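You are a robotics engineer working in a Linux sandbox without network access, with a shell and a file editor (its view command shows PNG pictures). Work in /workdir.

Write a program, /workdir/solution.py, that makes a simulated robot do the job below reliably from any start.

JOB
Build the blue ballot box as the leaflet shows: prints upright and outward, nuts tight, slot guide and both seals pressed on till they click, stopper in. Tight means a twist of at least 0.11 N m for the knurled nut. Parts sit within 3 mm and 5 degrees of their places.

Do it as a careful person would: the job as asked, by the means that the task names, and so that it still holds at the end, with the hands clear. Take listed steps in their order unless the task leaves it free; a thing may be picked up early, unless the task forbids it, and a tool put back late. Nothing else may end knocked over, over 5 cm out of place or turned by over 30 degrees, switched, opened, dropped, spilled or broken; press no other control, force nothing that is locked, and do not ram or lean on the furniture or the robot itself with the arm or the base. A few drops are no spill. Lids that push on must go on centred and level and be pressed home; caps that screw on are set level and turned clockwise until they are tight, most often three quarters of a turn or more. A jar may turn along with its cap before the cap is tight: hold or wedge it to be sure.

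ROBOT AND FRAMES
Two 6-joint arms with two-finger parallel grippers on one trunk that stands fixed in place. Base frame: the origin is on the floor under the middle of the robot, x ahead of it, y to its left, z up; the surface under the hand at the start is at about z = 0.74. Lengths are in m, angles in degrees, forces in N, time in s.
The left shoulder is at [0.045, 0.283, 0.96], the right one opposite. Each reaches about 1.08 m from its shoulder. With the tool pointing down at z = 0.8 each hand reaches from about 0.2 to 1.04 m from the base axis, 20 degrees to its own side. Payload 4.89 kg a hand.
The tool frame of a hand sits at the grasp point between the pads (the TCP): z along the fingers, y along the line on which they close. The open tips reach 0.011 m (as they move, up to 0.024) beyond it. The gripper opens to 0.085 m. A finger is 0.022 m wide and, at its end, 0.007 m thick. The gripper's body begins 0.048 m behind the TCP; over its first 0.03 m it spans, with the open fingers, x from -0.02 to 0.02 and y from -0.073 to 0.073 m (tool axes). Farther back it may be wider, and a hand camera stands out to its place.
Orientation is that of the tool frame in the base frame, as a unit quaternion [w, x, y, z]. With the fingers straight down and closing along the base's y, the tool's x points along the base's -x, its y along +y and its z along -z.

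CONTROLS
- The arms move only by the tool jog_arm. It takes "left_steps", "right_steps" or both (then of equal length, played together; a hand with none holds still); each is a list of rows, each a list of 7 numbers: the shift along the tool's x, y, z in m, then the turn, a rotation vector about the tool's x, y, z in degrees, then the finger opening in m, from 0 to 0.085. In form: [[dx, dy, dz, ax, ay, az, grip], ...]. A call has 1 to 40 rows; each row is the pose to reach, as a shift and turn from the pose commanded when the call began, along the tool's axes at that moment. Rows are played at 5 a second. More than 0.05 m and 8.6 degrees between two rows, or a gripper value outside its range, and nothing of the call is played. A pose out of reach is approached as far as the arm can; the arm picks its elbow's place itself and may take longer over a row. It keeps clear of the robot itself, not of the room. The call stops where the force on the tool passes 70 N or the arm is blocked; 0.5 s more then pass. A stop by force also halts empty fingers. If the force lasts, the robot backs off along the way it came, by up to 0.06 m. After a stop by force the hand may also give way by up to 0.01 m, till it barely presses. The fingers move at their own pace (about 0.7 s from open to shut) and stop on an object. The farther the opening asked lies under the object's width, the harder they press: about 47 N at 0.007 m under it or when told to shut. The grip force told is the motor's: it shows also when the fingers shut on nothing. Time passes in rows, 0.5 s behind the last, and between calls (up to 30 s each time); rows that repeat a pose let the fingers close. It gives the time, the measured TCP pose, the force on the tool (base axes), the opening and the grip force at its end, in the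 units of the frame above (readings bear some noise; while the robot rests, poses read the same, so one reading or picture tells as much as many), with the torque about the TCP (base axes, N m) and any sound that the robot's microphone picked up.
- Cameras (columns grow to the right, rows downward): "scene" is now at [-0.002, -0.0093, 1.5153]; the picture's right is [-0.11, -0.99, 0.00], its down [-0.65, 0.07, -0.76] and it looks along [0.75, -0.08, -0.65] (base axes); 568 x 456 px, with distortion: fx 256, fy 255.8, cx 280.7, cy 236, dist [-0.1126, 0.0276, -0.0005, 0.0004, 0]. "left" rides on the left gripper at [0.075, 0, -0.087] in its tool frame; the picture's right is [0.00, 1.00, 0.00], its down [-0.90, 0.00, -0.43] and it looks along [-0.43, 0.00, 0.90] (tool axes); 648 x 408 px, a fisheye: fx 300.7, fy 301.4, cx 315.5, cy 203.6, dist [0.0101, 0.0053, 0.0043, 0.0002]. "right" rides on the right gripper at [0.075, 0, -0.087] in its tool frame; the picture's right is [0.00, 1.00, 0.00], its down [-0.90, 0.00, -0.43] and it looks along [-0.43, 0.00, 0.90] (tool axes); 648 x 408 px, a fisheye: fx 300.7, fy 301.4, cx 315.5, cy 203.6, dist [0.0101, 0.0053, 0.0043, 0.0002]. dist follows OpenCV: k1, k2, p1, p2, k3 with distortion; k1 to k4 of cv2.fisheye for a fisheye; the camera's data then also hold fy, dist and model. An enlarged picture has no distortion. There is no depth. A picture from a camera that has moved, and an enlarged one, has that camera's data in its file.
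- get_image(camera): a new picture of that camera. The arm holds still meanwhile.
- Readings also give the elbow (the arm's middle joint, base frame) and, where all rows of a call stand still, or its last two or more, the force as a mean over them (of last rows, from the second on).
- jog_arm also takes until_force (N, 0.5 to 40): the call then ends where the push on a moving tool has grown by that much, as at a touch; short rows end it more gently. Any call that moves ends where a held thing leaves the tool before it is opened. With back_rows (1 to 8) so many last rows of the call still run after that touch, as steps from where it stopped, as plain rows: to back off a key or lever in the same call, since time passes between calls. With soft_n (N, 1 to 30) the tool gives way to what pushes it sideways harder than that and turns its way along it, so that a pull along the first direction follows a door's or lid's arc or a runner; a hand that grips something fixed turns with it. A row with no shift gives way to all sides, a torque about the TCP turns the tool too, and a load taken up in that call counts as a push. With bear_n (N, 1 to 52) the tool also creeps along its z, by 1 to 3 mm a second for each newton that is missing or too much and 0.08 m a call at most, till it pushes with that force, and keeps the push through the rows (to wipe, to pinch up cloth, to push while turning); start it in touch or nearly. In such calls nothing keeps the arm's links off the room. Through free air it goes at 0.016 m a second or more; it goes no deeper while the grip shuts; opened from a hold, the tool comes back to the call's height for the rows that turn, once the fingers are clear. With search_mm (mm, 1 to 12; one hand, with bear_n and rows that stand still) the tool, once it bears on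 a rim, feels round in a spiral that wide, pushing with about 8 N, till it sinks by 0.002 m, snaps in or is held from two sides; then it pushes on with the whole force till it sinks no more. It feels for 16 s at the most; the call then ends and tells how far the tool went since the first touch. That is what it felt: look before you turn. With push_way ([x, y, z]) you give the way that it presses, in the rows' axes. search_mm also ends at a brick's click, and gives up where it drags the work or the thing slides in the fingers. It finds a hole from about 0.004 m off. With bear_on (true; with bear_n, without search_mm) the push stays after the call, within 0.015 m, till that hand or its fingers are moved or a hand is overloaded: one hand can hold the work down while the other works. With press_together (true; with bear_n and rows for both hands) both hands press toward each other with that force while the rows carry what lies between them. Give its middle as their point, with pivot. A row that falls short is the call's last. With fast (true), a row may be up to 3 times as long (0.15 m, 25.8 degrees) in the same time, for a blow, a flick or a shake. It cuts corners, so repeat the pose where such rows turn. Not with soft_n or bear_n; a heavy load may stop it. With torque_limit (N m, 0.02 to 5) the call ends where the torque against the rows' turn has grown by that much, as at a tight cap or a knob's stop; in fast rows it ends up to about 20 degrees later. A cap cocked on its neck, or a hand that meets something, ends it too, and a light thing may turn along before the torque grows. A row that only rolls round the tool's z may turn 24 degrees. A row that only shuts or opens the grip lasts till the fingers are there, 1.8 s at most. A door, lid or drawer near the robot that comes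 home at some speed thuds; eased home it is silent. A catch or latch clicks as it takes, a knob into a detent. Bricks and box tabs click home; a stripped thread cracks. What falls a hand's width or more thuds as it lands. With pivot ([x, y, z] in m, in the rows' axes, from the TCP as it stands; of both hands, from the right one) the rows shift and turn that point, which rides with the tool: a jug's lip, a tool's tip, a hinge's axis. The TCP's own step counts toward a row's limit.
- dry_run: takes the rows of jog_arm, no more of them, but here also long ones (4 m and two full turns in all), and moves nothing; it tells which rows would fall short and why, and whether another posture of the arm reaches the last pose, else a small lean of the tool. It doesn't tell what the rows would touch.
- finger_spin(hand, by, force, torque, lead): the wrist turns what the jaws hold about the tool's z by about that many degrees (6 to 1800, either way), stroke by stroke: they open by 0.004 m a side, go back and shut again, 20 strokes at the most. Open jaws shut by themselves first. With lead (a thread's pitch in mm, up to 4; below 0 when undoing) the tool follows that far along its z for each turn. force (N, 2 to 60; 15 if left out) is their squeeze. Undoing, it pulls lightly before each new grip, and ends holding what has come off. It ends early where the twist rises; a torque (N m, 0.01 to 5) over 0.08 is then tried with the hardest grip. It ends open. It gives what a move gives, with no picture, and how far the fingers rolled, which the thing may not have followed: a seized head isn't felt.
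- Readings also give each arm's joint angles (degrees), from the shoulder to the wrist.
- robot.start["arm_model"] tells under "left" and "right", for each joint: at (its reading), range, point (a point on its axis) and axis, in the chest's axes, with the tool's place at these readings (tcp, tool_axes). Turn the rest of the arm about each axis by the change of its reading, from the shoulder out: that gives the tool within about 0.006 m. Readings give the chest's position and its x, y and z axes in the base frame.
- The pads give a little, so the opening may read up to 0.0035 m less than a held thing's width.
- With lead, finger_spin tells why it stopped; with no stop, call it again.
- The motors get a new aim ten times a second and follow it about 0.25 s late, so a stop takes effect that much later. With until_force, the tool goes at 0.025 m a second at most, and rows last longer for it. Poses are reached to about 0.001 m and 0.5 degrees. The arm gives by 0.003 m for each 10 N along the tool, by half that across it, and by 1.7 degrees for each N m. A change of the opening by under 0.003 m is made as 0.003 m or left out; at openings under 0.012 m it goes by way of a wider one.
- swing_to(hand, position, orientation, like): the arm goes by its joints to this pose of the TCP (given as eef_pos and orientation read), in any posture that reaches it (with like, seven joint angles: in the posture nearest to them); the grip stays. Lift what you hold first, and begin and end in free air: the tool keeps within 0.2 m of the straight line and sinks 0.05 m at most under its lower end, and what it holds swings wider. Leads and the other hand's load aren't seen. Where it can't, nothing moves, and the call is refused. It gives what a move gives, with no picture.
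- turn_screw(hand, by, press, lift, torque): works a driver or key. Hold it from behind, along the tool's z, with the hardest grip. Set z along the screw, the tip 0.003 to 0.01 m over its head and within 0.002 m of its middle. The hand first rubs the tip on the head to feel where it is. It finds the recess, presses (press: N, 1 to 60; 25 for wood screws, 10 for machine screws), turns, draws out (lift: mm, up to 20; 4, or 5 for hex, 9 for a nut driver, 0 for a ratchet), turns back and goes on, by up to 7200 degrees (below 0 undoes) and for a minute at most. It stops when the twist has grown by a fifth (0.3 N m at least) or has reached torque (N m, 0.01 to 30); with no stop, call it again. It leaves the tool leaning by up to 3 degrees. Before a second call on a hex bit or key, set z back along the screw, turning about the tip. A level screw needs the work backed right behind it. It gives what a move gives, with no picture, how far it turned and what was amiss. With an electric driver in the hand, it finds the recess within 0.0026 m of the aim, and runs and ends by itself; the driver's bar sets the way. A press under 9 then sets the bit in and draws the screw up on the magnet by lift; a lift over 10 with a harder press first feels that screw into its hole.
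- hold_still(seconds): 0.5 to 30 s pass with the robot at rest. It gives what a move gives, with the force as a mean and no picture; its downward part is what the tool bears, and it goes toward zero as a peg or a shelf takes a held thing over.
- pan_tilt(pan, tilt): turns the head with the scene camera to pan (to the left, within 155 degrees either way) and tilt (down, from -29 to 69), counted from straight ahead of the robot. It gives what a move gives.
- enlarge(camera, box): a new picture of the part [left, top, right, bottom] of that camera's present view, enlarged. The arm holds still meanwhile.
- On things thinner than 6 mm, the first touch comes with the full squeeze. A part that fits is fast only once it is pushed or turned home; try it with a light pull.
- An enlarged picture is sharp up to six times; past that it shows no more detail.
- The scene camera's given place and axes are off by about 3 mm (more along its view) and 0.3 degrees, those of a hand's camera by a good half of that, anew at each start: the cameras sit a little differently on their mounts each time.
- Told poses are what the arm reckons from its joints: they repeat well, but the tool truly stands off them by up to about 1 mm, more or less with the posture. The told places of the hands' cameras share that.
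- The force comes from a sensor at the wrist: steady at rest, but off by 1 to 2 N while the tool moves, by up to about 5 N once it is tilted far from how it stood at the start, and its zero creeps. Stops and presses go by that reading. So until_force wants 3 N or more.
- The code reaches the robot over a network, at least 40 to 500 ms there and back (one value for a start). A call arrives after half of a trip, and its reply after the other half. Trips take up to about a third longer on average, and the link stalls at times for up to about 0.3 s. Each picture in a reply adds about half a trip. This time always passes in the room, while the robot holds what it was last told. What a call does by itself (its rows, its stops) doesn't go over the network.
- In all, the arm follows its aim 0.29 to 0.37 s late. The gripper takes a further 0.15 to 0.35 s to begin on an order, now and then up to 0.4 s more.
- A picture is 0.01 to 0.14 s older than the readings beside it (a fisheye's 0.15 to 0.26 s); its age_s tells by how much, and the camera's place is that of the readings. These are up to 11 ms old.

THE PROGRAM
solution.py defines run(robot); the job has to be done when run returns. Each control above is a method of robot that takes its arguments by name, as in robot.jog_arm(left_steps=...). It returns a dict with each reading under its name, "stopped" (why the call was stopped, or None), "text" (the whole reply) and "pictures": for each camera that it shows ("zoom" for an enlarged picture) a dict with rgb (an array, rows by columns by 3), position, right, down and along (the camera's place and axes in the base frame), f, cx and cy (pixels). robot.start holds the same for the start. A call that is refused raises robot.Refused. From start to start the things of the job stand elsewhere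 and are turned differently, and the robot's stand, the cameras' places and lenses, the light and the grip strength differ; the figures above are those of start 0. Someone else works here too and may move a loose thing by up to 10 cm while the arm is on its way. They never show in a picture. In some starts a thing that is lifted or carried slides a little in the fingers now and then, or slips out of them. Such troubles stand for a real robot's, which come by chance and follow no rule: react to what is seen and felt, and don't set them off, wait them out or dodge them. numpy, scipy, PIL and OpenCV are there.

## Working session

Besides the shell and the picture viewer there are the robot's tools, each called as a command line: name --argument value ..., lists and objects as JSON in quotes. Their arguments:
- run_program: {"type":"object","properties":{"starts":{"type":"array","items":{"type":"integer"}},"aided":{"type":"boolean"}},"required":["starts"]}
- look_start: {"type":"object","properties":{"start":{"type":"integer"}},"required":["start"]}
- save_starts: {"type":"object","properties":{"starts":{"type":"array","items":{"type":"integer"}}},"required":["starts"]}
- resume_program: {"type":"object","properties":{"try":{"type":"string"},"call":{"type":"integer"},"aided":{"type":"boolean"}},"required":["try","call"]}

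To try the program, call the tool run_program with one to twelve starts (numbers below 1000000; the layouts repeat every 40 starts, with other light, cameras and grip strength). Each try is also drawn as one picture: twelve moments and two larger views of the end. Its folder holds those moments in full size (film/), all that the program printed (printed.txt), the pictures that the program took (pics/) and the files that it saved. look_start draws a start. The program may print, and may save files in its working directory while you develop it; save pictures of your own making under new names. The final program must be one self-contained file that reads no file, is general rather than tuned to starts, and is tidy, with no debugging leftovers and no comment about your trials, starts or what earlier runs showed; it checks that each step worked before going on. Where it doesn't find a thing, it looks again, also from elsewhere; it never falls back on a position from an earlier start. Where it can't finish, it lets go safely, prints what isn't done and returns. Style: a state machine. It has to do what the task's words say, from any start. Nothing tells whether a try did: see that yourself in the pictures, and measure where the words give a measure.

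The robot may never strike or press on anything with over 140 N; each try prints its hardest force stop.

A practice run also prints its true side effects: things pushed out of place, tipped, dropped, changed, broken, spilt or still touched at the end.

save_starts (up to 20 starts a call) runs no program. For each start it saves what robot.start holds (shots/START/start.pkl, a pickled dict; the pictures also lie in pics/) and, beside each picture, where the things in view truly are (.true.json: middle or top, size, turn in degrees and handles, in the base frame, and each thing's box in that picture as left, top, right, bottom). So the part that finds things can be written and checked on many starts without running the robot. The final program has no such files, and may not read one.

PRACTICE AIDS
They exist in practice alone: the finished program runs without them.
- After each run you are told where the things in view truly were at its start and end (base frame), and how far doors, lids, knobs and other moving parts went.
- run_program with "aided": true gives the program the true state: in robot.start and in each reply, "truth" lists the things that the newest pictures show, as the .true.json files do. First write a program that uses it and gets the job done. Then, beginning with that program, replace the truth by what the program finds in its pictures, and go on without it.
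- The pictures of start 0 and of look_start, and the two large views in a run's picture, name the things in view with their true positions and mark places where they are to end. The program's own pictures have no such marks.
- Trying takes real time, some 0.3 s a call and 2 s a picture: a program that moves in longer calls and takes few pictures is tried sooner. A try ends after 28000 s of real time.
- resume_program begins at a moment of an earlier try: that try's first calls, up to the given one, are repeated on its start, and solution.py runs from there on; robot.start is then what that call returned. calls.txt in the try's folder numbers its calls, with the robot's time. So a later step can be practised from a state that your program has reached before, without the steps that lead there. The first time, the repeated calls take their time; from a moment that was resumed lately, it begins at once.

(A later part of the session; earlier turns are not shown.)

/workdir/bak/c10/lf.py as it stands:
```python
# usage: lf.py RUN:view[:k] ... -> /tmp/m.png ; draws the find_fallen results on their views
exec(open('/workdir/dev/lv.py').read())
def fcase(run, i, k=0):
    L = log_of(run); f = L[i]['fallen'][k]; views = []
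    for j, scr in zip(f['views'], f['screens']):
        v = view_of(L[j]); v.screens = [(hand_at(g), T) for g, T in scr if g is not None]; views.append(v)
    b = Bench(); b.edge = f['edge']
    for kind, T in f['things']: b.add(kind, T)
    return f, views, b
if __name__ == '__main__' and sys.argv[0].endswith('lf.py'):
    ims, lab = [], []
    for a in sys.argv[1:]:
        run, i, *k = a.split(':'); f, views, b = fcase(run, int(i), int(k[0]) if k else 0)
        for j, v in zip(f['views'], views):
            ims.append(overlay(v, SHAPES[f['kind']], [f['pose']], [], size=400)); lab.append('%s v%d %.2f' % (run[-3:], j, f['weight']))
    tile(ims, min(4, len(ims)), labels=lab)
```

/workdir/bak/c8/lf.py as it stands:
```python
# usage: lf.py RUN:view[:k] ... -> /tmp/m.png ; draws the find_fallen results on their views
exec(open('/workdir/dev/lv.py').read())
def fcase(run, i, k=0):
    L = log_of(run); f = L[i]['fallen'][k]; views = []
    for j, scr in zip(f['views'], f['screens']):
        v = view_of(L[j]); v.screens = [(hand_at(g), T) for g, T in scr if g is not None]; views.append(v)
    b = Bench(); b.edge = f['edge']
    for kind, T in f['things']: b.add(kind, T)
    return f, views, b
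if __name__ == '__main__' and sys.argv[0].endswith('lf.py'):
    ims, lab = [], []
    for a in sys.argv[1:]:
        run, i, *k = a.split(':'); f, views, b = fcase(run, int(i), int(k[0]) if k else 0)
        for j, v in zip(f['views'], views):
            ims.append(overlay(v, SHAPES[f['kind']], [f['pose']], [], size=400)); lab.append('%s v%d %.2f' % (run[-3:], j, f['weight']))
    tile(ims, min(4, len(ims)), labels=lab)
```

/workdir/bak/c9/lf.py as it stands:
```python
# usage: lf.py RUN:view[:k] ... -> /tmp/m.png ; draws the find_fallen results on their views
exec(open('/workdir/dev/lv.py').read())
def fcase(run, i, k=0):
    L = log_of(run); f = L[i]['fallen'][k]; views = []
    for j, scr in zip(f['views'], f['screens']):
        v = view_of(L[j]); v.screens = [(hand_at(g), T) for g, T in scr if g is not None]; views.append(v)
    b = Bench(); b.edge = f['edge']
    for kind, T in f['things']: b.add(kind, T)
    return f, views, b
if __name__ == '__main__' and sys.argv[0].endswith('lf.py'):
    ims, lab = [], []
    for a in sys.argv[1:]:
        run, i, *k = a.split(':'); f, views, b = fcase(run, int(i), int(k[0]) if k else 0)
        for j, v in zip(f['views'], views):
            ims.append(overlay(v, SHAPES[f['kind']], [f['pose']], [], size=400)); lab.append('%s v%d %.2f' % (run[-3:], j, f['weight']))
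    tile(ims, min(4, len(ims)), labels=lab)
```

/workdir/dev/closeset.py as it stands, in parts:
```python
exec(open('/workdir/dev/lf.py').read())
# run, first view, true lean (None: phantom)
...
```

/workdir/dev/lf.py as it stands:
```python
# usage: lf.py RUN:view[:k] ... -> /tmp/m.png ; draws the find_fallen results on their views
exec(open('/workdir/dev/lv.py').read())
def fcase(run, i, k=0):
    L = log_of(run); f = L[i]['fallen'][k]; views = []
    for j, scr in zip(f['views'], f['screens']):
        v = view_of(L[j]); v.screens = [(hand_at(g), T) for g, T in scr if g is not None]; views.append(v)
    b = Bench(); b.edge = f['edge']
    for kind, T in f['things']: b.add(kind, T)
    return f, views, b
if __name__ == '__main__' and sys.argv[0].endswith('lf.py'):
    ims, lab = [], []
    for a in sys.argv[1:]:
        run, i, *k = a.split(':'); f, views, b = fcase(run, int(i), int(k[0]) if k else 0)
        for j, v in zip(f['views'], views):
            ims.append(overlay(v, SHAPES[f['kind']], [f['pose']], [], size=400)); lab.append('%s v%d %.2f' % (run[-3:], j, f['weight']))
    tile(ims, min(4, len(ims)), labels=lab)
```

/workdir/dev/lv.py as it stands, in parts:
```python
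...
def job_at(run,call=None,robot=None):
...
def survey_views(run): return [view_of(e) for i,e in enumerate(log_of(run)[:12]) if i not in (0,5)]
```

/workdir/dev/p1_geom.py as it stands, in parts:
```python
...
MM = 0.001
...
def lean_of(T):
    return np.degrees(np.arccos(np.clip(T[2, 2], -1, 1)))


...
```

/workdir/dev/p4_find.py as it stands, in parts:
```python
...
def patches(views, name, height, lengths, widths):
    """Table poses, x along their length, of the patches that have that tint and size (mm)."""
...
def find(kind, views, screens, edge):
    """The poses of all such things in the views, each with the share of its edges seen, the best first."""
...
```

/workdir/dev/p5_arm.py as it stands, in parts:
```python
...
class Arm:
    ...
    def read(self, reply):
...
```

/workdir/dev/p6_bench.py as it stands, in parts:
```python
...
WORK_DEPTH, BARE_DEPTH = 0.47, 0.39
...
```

```bash
cd /workdir; export OMP_NUM_THREADS=1; grep -H "survey -> " runs/03[3-6]_*/trace.txt | grep -v "missing \[\]" | sed -e 's/runs.//' -e 's/.trace.txt:.*survey//' ; cat > /tmp/t4.py <<'E'
import sys; sys.argv=['x']; exec(open('/workdir/dev/lf.py').read())
run='036_start3013'
views=survey_views(run); job=job_at(run,30); b=job.bench
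scr=[(t.shape,t.pose) for t in b.things if t.kind in ('base','top','rack','post','guide')]
print([np.round(T[:2,3],3) for T in patches(views,"red",16*MM,(5,300),(5,300))])
for p,s in find('stopper',views,scr,b.edge): print(np.round(p[:3,3],3),round(lean_of(p)),round(s,2))
E
python3 /tmp/t4.py; python3 dev/lv.py 036_start3013:6:r 036_start3013:9:r
```

```text
036_start3013 -> edge 0.641 missing ['stopper']
036_start3015 -> edge 0.591 missing ['guide']
[array([0.597, 0.392]), array([0.56 , 0.388]), array([0.543, 0.341]), array([0.591, 0.336]), array([0.612, 0.33 ]), array([0.605, 0.325]), array([0.561, 0.301]), array([0.605, 0.293]), array([0.545, 0.298]), array([0.548, 0.275]), array([0.577, 0.037]), array([0.592, 0.01 ]), array([0.569, 0.01 ]), array([ 0.546, -0.001]), array([ 0.585, -0.014]), array([ 0.564, -0.017]), array([ 0.593, -0.031]), array([ 0.58 , -0.048]), array([ 0.584, -0.201]), array([ 0.544, -0.256]), array([ 0.546, -0.278]), array([ 0.565, -0.284]), array([ 0.59 , -0.288]), array([ 0.546, -0.306]), array([ 0.606, -0.31 ]), array([ 0.579, -0.309]), array([ 0.584, -0.324]), array([ 0.596, -0.341]), array([ 1.085, -0.361]), array([ 0.762, -0.401]), array([ 0.544, -0.43 ]), array([ 0.602, -0.446]), array([ 0.71 , -0.472]), array([ 0.588, -0.5  ]), array([ 0.6, -0.5]), array([ 0.599, -0.52 ]), array([ 0.543, -0.569]), array([ 0.543, -0.594]), array([ 0.728, -0.564]), array([ 0.603, -0.662]), array([ 0.597, -0.671])]
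[ 0.73  -0.565  0.741] 0 0.49
```

View /tmp/m.png

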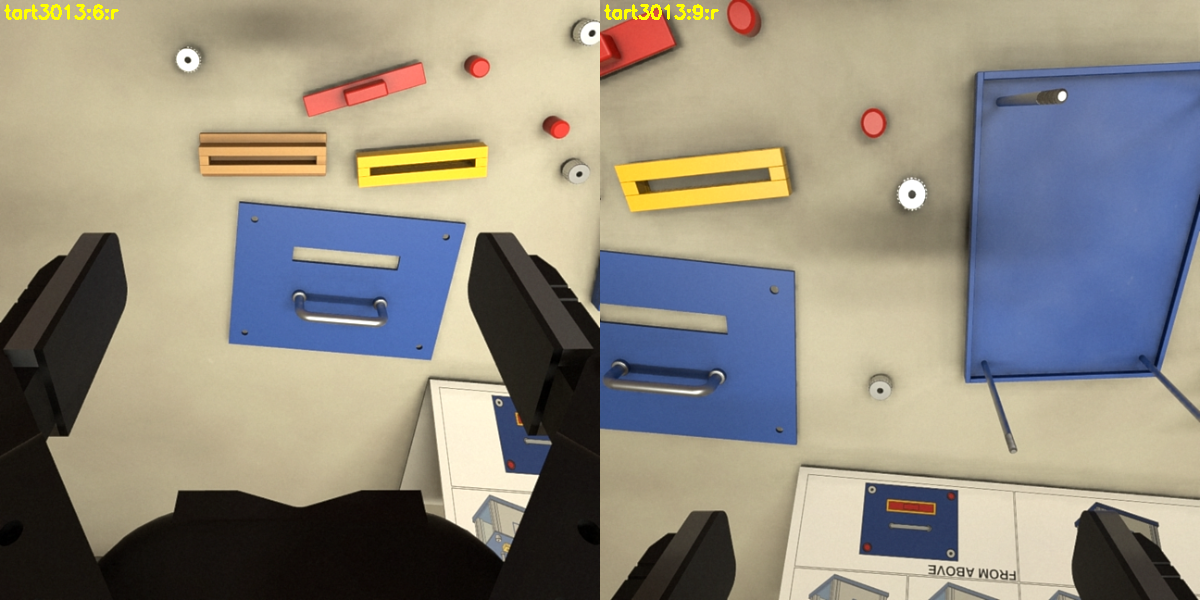

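```bash
cd /workdir; export OMP_NUM_THREADS=1; cat > /tmp/t4.py <<'E'
import sys; sys.argv=['x']; exec(open('/workdir/dev/lf.py').read())
import glob
for d in sorted(glob.glob('/workdir/runs/036_*'))+sorted(glob.glob('/workdir/runs/035_*')):
    run=d.split('/')[-1]
    views=survey_views(run); job=job_at(run,30); b=job.bench
    scr=[(t.shape,t.pose) for t in b.things if t.kind in ('base','top','rack','post')]
    print(run[-4:],*[(k,[(round(s,2),) if p[0,3]<b.edge+WORK_DEPTH else round(s,2) for p,s in find(k,views,scr,b.edge)]) for k in ('guide','stopper','seal','stand')],flush=True)
E
timeout 560 python3 /tmp/t4.py | tr -d "'" 
```

```text
3012 (guide, [(0.87,)]) (stopper, [(0.86,)]) (seal, [(1.0,), (0.94,)]) (stand, [(0.92,), 0.54])
3013 (guide, [(0.52,)]) (stopper, [(0.49,)]) (seal, [(0.76,), (0.71,)]) (stand, [(0.67,)])
3014 (guide, [(0.97,)]) (stopper, [(0.82,)]) (seal, [(0.8,), (0.79,)]) (stand, [(0.84,)])
3015 (guide, []) (stopper, [(0.64,)]) (seal, [(1.0,), (0.92,)]) (stand, [(0.79,)])
3016 (guide, [(0.8,)]) (stopper, [(0.68,)]) (seal, [(0.88,), (0.84,), 0.47, 0.37]) (stand, [(0.83,), 0.47])
3017 (guide, [(0.82,)]) (stopper, [(0.78,)]) (seal, [(0.97,), (0.95,)]) (stand, [(0.76,), 0.59])
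3019 (guide, [(0.81,)]) (stopper, [(0.77,)]) (seal, [(0.95,), (0.93,)]) (stand, [(0.94,)])
3020 (guide, [(1.0,)]) (stopper, [(0.83,)]) (seal, [(0.98,), (0.96,), 0.48, (0.43,)]) (stand, [(0.95,)])
3021 (guide, [(0.99,)]) (stopper, [(0.92,)]) (seal, [(1.0,), (1.0,)]) (stand, [(0.95,)])
3022 (guide, [(0.95,)]) (stopper, [(0.78,)]) (seal, [(1.0,), (0.96,)]) (stand, [(0.6,)])
3036 (guide, [(0.85,)]) (stopper, [(0.98,)]) (seal, [(1.0,), (0.93,)]) (stand, [(0.98,)])
3039 (guide, [(0.88,)]) (stopper, [(0.8,)]) (seal, [(0.69,), (0.65,)]) (stand, [(0.68,)])
3000 (guide, [(0.92,)]) (stopper, [(0.77,)]) (seal, [(0.94,), (0.74,)]) (stand, [(0.93,)])
3001 (guide, [(0.89,)]) (stopper, [(0.8,)]) (seal, [(1.0,), (0.88,), (0.18,)]) (stand, [(0.95,)])
3002 (guide, [(0.92,)]) (stopper, [(0.78,)]) (seal, [(0.89,), (0.61,)]) (stand, [(0.97,)])
3003 (guide, [(0.88,)]) (stopper, [(0.76,)]) (seal, [(0.99,), (0.95,), (0.27,)]) (stand, [(0.89,)])
3004 (guide, [(0.82,)]) (stopper, [(0.86,)]) (seal, [(1.0,), (0.77,)]) (stand, [(0.64,)])
3005 (guide, [(0.99,)]) (stopper, [(0.75,)]) (seal, [(0.98,), (0.97,)]) (stand, [(0.88,), 0.62])
3006 (guide, [(0.81,)]) (stopper, [(0.84,)]) (seal, [(0.93,), (0.83,)]) (stand, [(0.9,)])
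3007 (guide, [(0.82,)]) (stopper, [(0.62,)]) (seal, [(0.95,), (0.86,)]) (stand, [(0.75,)])
3008 (guide, [(0.81,)]) (stopper, [(0.84,)]) (seal, [(1.0,), (0.75,)]) (stand, [(0.96,)])
3009 (guide, [(0.92,)]) (stopper, [(0.78,)]) (seal, [(0.9,), (0.82,)]) (stand, [(0.92,)])
3010 (guide, [(1.0,)]) (stopper, [(0.8,)]) (seal, [(1.0,), (0.92,)]) (stand, [(0.93,), 0.66])
3011 (guide, [(0.88,)]) (stopper, [(0.83,)]) (seal, [(0.97,), (0.94,), 0.4]) (stand, [(0.91,), 0.5])
```

```bash
cd /workdir && ls && ls dev bak && wc -l dev/p*.py && cat dev/build.sh && cat dev/p6_bench.py
```

```text
bak
dev
pics
runs
shots
solution.py
start0
tmp
bak:
c10
c11
c3
c4
c5
c6
c7
c8
c9
dev_0350
dev_0540

dev:
build.sh
closeset.py
debug.py
debug_old.py
dr.py
drops.py
e1.py
e10.py
e11.py
e12.py
e2.py
e3.py
e4.py
e5.py
e6.py
e7.py
e8.py
e9.py
ef.sh
evalfall.py
exp_drop.py
fake.py
fakeall.sh
fakedrop.py
fd.sh
fs.py
kin.py
layouts.py
lf.py
lib0.py
lv.py
meas.py
mont.py
p1_geom.py
p2_shapes.py
p3_vision.py
p4_find.py
p5_arm.py
p6_bench.py
p7_plan.py
p8_skills.py
p9_job.py
probes.py
ps.py
refit.py
resume.sh
shifts.py
showdrops.py
sub.py
tools.py
tr.sh
tx.py
vv.py
want1.py
want2.py
why.py
   221 dev/p1_geom.py
    81 dev/p2_shapes.py
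   242 dev/p3_vision.py
   245 dev/p4_find.py
   266 dev/p5_arm.py
   351 dev/p6_bench.py
   266 dev/p7_plan.py
   603 dev/p8_skills.py
   142 dev/p9_job.py
    10 dev/probes.py
    12 dev/ps.py
  2439 total
#!/bin/sh
# usage: build.sh [extra files]
cd /workdir && cat dev/p[0-9]_*.py "$@" > solution.py && python3 -c "import ast;ast.parse(open('solution.py').read())"


# ---------------------------------------------------------------- the things on the table

COUNTS = {"base": 1, "top": 1, "rack": 1, "post": 4, "guide": 1, "stopper": 1, "stand": 1, "seal": 2, "nut": 4}
SUPPORTS = ("base", "top", "holder", "rack")
WORK_DEPTH, BARE_DEPTH = 0.47, 0.39
ASKEW = 7
NOTHING = np.zeros((0, 15))
BACKDROP = Shape([block((0, 300), (0, 1800), (50, 300))])
CLUTTER = Shape([block(250, (0, 500), (0, 68))])
SIDE_WALL = Shape([block((0, 1500), (-1200, -925), (0, 2000))]).boxes(np.eye(4))


class Thing:
    """A part or a stand.

    While it is carried, source is where it was taken from, and haunts lists the poses and carriers it could fall back to.
    origin is the pose from which the robot has slid it, in its own frame.
    """

    def __init__(self, kind, pose, carrier=None):
        self.kind, self.shape, self.pose, self.carrier = kind, SHAPES[kind], pose, carrier
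        self.haunts, self.fitted = [], False
        self.width, self.source, self.origin = 0.0, pose, np.eye(4)

    def boxes(self):
        return self.shape.boxes(self.pose)

    def spread(self, scale=1.0):
        """How far a fit may take it from where it is thought to be."""
        if self.kind in PANELS and self.carrier:
            return RESTING * [0.5 * scale, 0.5 * scale, 1, 2, 1, 0.5 * scale]
        if lean_of(self.pose) > ASKEW or self.kind in PANELS:
            return spread_of(self.kind, self.pose, 2 * scale, 0.7, 2 * scale, 1.5)
        if self.kind == "stopper" and not self.fitted:
            return RESTING * [scale, scale, 3, 6, 12, scale]
        if self.kind in ROUND:
            return RESTING * [scale, scale, scale if self.fitted else 1, 1, 1, 0.01]
        return RESTING * [scale, scale, 1, 1, 1, scale]


def joined(things):
    """These things as one shape, in the frame of the first."""
    parts = [thing.shape.moved(inv(things[0].pose) @ thing.pose) for thing in things]
    return Shape([solid for part in parts for solid in part.solids], [line for part in parts for line in part.lines])


class Bench:
    """What is known of the table and the things on it."""

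    def __init__(self):
        self.things = []
        self.edge, self.left_end = MAP_CORNER[0], np.inf
        self.behind = self.beside = NOTHING

    def all(self, kind):
        return [thing for thing in self.things if thing.kind == kind]

    def one(self, kind):
        return self.all(kind)[0]

    def loose(self, kind):
        return [thing for thing in self.all(kind) if not thing.fitted]

    def add(self, kind, pose, carrier=None):
        self.things.append(Thing(kind, pose, carrier))
        return self.things[-1]

    def with_riders(self, thing):
        """The thing and all that it carries."""
        return [thing] + [each for rider in self.things if rider.carrier is thing for each in self.with_riders(rider)]

    def move(self, thing, pose):
        """Sets a thing's pose; what it carries and what it is fitted to go along."""
        change = pose @ inv(thing.pose)
        while thing.fitted:
            thing = thing.carrier
        for each in self.with_riders(thing):
            each.pose = change @ each.pose

    def boxes(self, *without):
        fences = [SIDE_WALL, self.behind, self.beside]
        return np.vstack(fences + [thing.boxes() for thing in self.things if thing not in without])

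    def fence(self):
        """Marks off what stands behind the work, where the top plate may lie farthest back, and to the left of it."""
        back = self.edge + WORK_DEPTH
        for top in self.loose("top"):
            x, y, _ = apply(top.pose, TOP.corners).max(0) + 0.04
            self.behind = np.vstack([BACKDROP.boxes(at(back, y, TABLE)), BACKDROP.boxes(at(max(back, x), -0.9, TABLE))])
        for rack in self.all("rack"):
            self.left_end = rack.pose[1, 3] + 0.17
            self.beside = CLUTTER.boxes(at(self.edge + 0.25, self.left_end, TABLE))

    def within(self, kind, depth, spots):
        """Which spots lie within that depth of the table; for a nut, also short of the print on the left."""
        x, y = np.transpose(spots)
        return (x > self.edge - 0.01) & (x < self.edge + depth) & ((y < self.left_end) | (kind != "nut"))

    def screens(self, *without):
        return [(thing.shape, thing.pose) for thing in self.things if thing not in without]

    def ground(self, kind, spots):
        """The points over these spots on which such a thing could have landed."""
        spots = spots[self.within(kind, WORK_DEPTH if kind == "top" else BARE_DEPTH, spots)]
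        points = np.column_stack([spots, np.full(len(spots), TABLE)])
        for thing in self.things:
            if thing.kind in SUPPORTS:
                slab = thing.boxes()[0]
                over = (np.abs((points - slab[:3]) @ slab[6:12].reshape(2, 3).T) < slab[3:5]).all(1)
                points[over, 2] = np.maximum(points[over, 2], slab[2] + slab[5])
        return points

    def find_fallen(self, kind, views, hints=(), mirages=()):
        """The pose of a thing that isn't known yet and the evidence for it; mirages are poses that have proved wrong."""
        slabs, bodies, tint = [], [(SHAPES[kind], pose) for pose in mirages], TINT_OF.get(kind)
        for thing in self.things:
            solids = thing.shape.solids
            if thing.kind in SUPPORTS and not tint:
                slabs.append((Shape(solids[:1], thing.shape.lines), thing.pose))
            if not tint or TINT_OF.get(thing.kind) == tint:
                bodies.append((Shape(solids[thing.kind in SUPPORTS:]), thing.pose))
        back = self.edge + BARE_DEPTH if kind in PANELS else np.inf
        masks = [view.unexplained(slabs, bodies, 0.0 if tint else self.edge, back) for view in views]
        if tint:
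            masks = [mask & (cv2.blur(np.float32(tinted(view, tint)[0]), (9, 9)) > 0.1) for view, mask in zip(views, masks)]
        return fallen(kind, [view.only(mask) for view, mask in zip(views, masks)], self.ground, hints)

    def haunts(self, thing):
        """Where a thing that is lifted could fall back to: its place, or any free one of the same stand."""
        stand = thing.carrier
        if thing.kind in PANELS and stand:
            sites = [slot @ site(x) for slot in RACK_SLOTS for x in range(-36, 37, 12)]
        elif thing.kind == "post" and stand:
            sites = [site(x, 0, 10) for x in PEGS]
        else:
            return [(thing.pose, stand)]
        others = self.boxes(thing, stand)
        poses = [at(*(stand.pose @ T - thing.pose)[:3, 3]) @ thing.pose for T in sites]
        return [(pose, stand) for pose in poses if clearance(thing.shape.boxes(pose), others) > 0]

    def root(self, thing):
        return self.root(thing.carrier) if thing.carrier else thing

    def find_moved(self, root, view):
        """Looks for a carrier with all that it carries within 12 cm of its place; tells if it is elsewhere."""
        family = self.with_riders(root)
        shape, spread, screens = joined(family), RESTING * [5, 5, 1, 1, 1, 8], self.screens(*family)
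        shifts = [(x, y) for x in range(-120, 121, 40) for y in range(-120, 121, 40) if np.hypot(x, y) < 130]
        pose, share = max((locate([view], shape, site(x, y) @ root.pose, spread, screens, 1) for x, y in shifts),
                          key=lambda fit: fit[1])
        moved = share > 0.45 and (apart(pose, root.pose) > 4 * MM or angle_between(pose, root.pose) > 3)
        if moved:
            self.move(root, pose)
        return moved

    def missing(self):
        return [kind for kind, count in COUNTS.items() if len(self.all(kind)) < count]

    def survey(self, views):
        """Finds in these views what isn't known yet."""
        for kind in self.missing():
            for pose, share in find(kind, views, self.screens(), self.edge):
                taken = kind != "stand" and any(apart(pose, thing.pose) < 0.018 for thing in self.things)
                sure = share > (0.42 if kind in ("nut", "rack") else 0.52) and self.within(kind, WORK_DEPTH, pose[:2, 3])
                if sure and not taken and kind in self.missing():
                    self.add(kind, levelled(pose, TABLE) if kind in ("base", "top", "rack") else pose)
            self.fence()
        for stopper in self.loose("stopper"):
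            seated = any(apart(stand.pose, stopper.pose) < 0.012 for stand in self.all("stand"))
            if lean_of(stopper.pose) < 2:
                stopper.pose = levelled(stopper.pose, TABLE + 7 * MM * seated)
        if self.all("rack") and not self.all("window"):
            for slot, kind in zip(RACK_SLOTS, RACK_PANELS):
                pose = self.one("rack").pose @ slot
                self.add(kind, pose @ rz(180 * (pose[1, 0] > 0)), self.one("rack"))
        if len(self.loose("post")) == 4 and not self.all("holder"):
            feet = np.array([post.pose[:3, 3] for post in self.all("post")])
            way = np.linalg.svd(feet - feet.mean(0))[2][0]
            guess = at(*feet.mean(0)[:2], TABLE) @ rz(np.degrees(np.arctan2(way[1], way[0])))
            holder = self.add("holder", best_fit(views, HOLDER, [(guess, RESTING * [2, 2, 1, 1, 1, 1])], self.screens())[0])
            for post in self.all("post"):
                post.carrier = holder


# ---------------------------------------------------------------- grips and seats

STAND_OFF = 0.07
SPARE, SCANT = 14 * MM, 6 * MM
Grip = collections.namedtuple("Grip", "pose width cost spare", defaults=[SPARE])
HANDOVER_INSET = 55
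EITHER_WAY = (0, 10, -10, 20, -20, 30, -30, 40)


def pinches(width, low, high, sites, tilts=(0, 10, 20, 30, 40), cost=0.0):
    """Grips across y at these sites of a part, with the pads covering the heights low to high (mm); the first tilt is best."""
    grips = []
    for tilt in tilts:
        slope, aside = np.radians(abs(tilt)), 0.15 * tilt
        inset = ((high - low) / 2 - (10 - abs(aside)) * np.sin(slope)) / np.cos(slope)
        tool = site(z=(high + low) / 2) @ pointing(0, tilt) @ site(-aside, 0, inset) @ at(z=-finger_tip(width * MM))
        grips += [Grip(T @ tool, width * MM, cost + abs(tilt - tilts[0]) / 30) for T in sites]
    return grips


def all_round(step, T=np.eye(4)):
    return [T @ rz(turn) for turn in range(0, 360, step)]


RIM_SITES = [T for turn, y in ((0, 78.7), (90, 103.7), (180, 78.7), (270, 103.7)) for x in (-30, 0, 30)
             for T in all_round(180, rz(turn) @ site(x, y))]
GRIPS = {
    "base": pinches(3.9, FLOOR + 1.25, RIM, RIM_SITES, (0, -5, 5, -10, 10)),
    "rack": pinches(20, 12, 29, [T for x in (-40, 40) for T in all_round(180, site(x, -58, 0, 90))], (0, 15, 30)),
    "post": pinches(22, 84, 110, all_round(90)),
    "window": pinches(3, 88, 109, [site(14 - 58)], (40, 50)),
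    "printed": pinches(3, 88, 109, [site(14 - 83)], (40, 50, 30, 20)),
    "top": [grip for roll in (0, 12, -12, 24, -24)
            for grip in pinches(9, -15, 15, all_round(180, site(0, 14, 35) @ rx(roll)), (0, 10, 20, 30), abs(roll) / 20)],
    "nut": pinches(19.5, 3.5, 14, all_round(15), EITHER_WAY),
    "seal": pinches(16, 3.5, 15, all_round(15), EITHER_WAY),
    "guide": pinches(28, 9, 19, all_round(180), EITHER_WAY),
    "stopper": pinches(11.6, 14.5, 28, all_round(180), EITHER_WAY),
}
LIFTS = {"base": 0, "rack": 0, "post": 0.045, "window": 0.035, "printed": 0.035, "top": 0.03, "nut": 0.025,
         "seal": 0.025, "guide": 0.025, "stopper": 0.03}


CROSSWISE = {"post": [(axis, 22, (0, 0, z)) for axis in (0, 1) for z in range(11, 100, 11)],
             "nut": [(1, 19.5, (0, 0, 9)), (2, 14, (0, 0, 7))], "seal": [(1, 16, (0, 0, 8)), (2, 17.1, (0, 0, 8.5))],
             "guide": [(axis, width, (x, 0, z)) for axis, width, z in ((1, 28, 13), (2, 19, 9.5)) for x in (-35, 0, 35)],
             "stopper": [(0, 33.6, (0, 0, 21)), (0, 33.6, (0, 0, 24.5)), (1, 11.6, (0, 0, 21))]}
HALFWAY = {"post": [ry(90), ry(-90), rx(90), rx(-90)], "stopper": [rx(102), rx(-102)]}


def turning_grips(thing, attitude, spin):
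    """Grips that stay level and off the ground both as the thing lies and in that attitude; spin turns a round one."""
    ups = np.array([(thing.pose @ rz(spin))[2, :3], attitude[2, :3]])
    grounds = (thing.shape.points @ ups.T).min(0) + [1.4 * MM, 1.4 * MM if lean_of(attitude) < 1 else -2.6 * MM]
    if thing.kind == "stopper":
        ups, grounds = np.vstack([ups, UP]), np.append(grounds, 14.2 * MM)
    grips, shallowest = [], (-6 if thing.kind == "post" else -2.5) * MM
    for (axis, width, spot), way in itertools.product(CROSSWISE[thing.kind], (1, -1)):
        across = way * np.eye(3)[axis]
        if np.abs(ups @ across).max() > 0.45:
            continue
        flat, frame = unit(np.cross(ups[0], across)), site(*spot)
        frame[:3, :3] = np.stack([flat, across, np.cross(flat, across)], 1)
        for lean, aside in itertools.product(range(-60, 61, 15), (0, -3, 3, -6, 6)):
            T = frame @ ry(lean) @ site(aside)
            steep = -ups @ T[:3, 2]
            tips = apply(T, rectangle(11, width / 2 + 13.5, 0))
            deepest = min(7 * MM, ((tips @ ups.T - grounds) / np.maximum(steep, 0.01)).min())
            for inset, spare in ((deepest, SPARE), (deepest, SCANT), (shallowest, SCANT)):
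                if steep.min() > 0.3 and deepest > shallowest:
                    cost = 1.5 - inset / (5 * MM) + abs(aside) / 10 + 3 * ((1 - steep) ** 2).sum() + (spare == SCANT)
                    grips.append(Grip(rz(spin) @ T @ at(z=inset - finger_tip(width * MM)), width * MM, cost, spare))
    return grips


def corner_grips(x, y):
    """Grips on the box, low on the outer edges of its post at that corner."""
    return pinches(22, 25, 45, [site(x, y, 0, turn) @ site(-23) for turn in (180 * (x > 0), -90 * np.sign(y))], (40, 30))


def rough_grips(thing):
    """Grips from above across a part however it lies; it may turn in them."""
    grips, points = [], apply(thing.pose, thing.shape.points)
    for T in all_round(15, levelled(thing.pose, points[:, 2].min())):
        low, high = np.percentile(apply(inv(T), points) / MM, (0, 100), 0)
        (x, y, _), width = (low + high) / 2, high[1] - low[1]
        if width * MM < 1.2 * np.median(thing.shape.high - thing.shape.low):
            for aside in (0, -6, 6):
                grips += pinches(width, 2.5, high[2], [inv(thing.pose) @ T @ site(x + aside, y)], EITHER_WAY, abs(aside) / 4)
    return grips + [grip._replace(cost=grip.cost + 1, spare=SCANT) for grip in grips]


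def edge_grips(panel):
    """Grips on a fallen panel's ends and corners; a hand that is steeper than the panel hooks one finger under it."""
    half, grips = panel.shape.high[0] / MM, []
    sites = [site(-half, 0, z) @ ry(90) for z in np.linspace(12, PANEL_HIGH - 12, 5)]
    sites += [site(4 - half, 0, z) @ ry(slant) for z, slant in ((4, 45), (PANEL_HIGH - 4, 135))]
    for end, place, hook, depth in itertools.product(all_round(180), sites, range(-45, 46, 15), (18, 11)):
        slope = np.radians(abs(hook))
        T = end @ place @ site(z=depth / 2) @ rx(hook) @ site(z=depth / 2 * np.cos(slope)) @ at(z=-finger_tip(3 * MM))
        if lean_of(panel.pose @ T @ DOWN) < 66:
            cost = abs(hook) / 20 + (18 - depth) / 5
            grips += [Grip(each, 3 * MM, cost, (depth * np.sin(slope) + 7) * MM) for each in all_round(180, T)]
    return grips


def squared(hold):
    """A panel's pose in the fingers once they have pressed it into their own plane."""
    tips = at(z=finger_tip(3 * MM))
    hold = tips @ rx(-np.degrees(np.arctan(hold[2, 1] / hold[1, 1]))) @ inv(tips) @ hold
    return at(y=-hold[1, 3]) @ hold


def taking_over(kind):
    """The right hand's grip on a panel, near enough to one end for its camera to see that edge."""
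    return pinches(3, 88, 109, [site(SHAPES[kind].high[0] / MM - HANDOVER_INSET, turn=180)], (0,))[0]


def approach(T):
    """The poses that a hand passes when it comes to T along its fingers."""
    return [T @ at(z=-d) for d in (0, 0.02, 0.045, STAND_OFF)]


def lifting(kind, T):
    """The poses that a hand passes when it grips such a part at T and lifts it."""
    return approach(T) + [at(z=LIFTS[kind]) @ T]


class Seat:
    """Where a part belongs on its host, and how far above that it enters and first comes to rest (mm)."""

    def __init__(self, kind, host, pose, symmetry, entry, rest=0.0, corner=None):
        self.kind, self.host, self.pose, self.symmetry, self.corner = kind, host, pose, symmetry, corner
        self.entry, self.rest = entry * MM, rest * MM
        self.hover = self.entry + (12 if corner is None else 22) * MM
        self.push = {"post": 8, "nut": 10, "seal": 12, "stopper": 16}.get(kind, 4)
        self.part = None
        self.done = False

    def poses(self, bench):
        return all_round(self.symmetry, bench.one(self.host).pose @ self.pose)

    def way(self, pose):
        """The part's poses from over the seat down into it."""
        return [at(z=self.hover) @ pose, at(z=self.rest) @ pose]

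    def holds(self, bench, thing):
        """Whether the thing is taken to rest in this seat."""
        return any(norm((thing.pose - T)[:2, 3]) < 3 * MM and -1.5 * MM < (thing.pose - T)[2, 3] < self.rest + 1.8 * MM
                   and (lean_of(thing.pose) if self.kind in ROUND else angle_between(thing.pose, T)) < ASKEW
                   for T in self.poses(bench))


def box_seats():
    deck = FLOOR + POST_HIGH
    over = deck + PLATE
    rods = [(k, *CORNERS[k], ROD_TIPS[k]) for k in (0, 2, 1, 3)]
    seats = [Seat("post", "base", site(x, y, FLOOR), 90, tip - FLOOR) for k, x, y, tip in rods]
    seats += [Seat("window", "base", rz(turn) @ site(0, -90, FLOOR), 180, POST_HIGH) for turn in (90, 270)]
    seats += [Seat("printed", "base", rz(turn) @ site(0, -65, FLOOR), 360, POST_HIGH) for turn in (0, 180)]
    seats += [Seat("top", "base", site(z=deck), 180, max(ROD_TIPS) - deck)]
    seats += [Seat("nut", "base", site(x, y, over), 45, tip - over, 5, k) for k, x, y, tip in rods]
    seats += [Seat("seal", "base", site(x, y, tip - 9.2), 45, 9.2, 1.1, k) for k, x, y, tip in rods[:2]]
    seats += [Seat("guide", "top", site(0, SLOT_Y, PLATE - 7), 180, 7, 1.2)]
    return seats + [Seat("stopper", "guide", site(z=9), 180, 10, 2)]
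```

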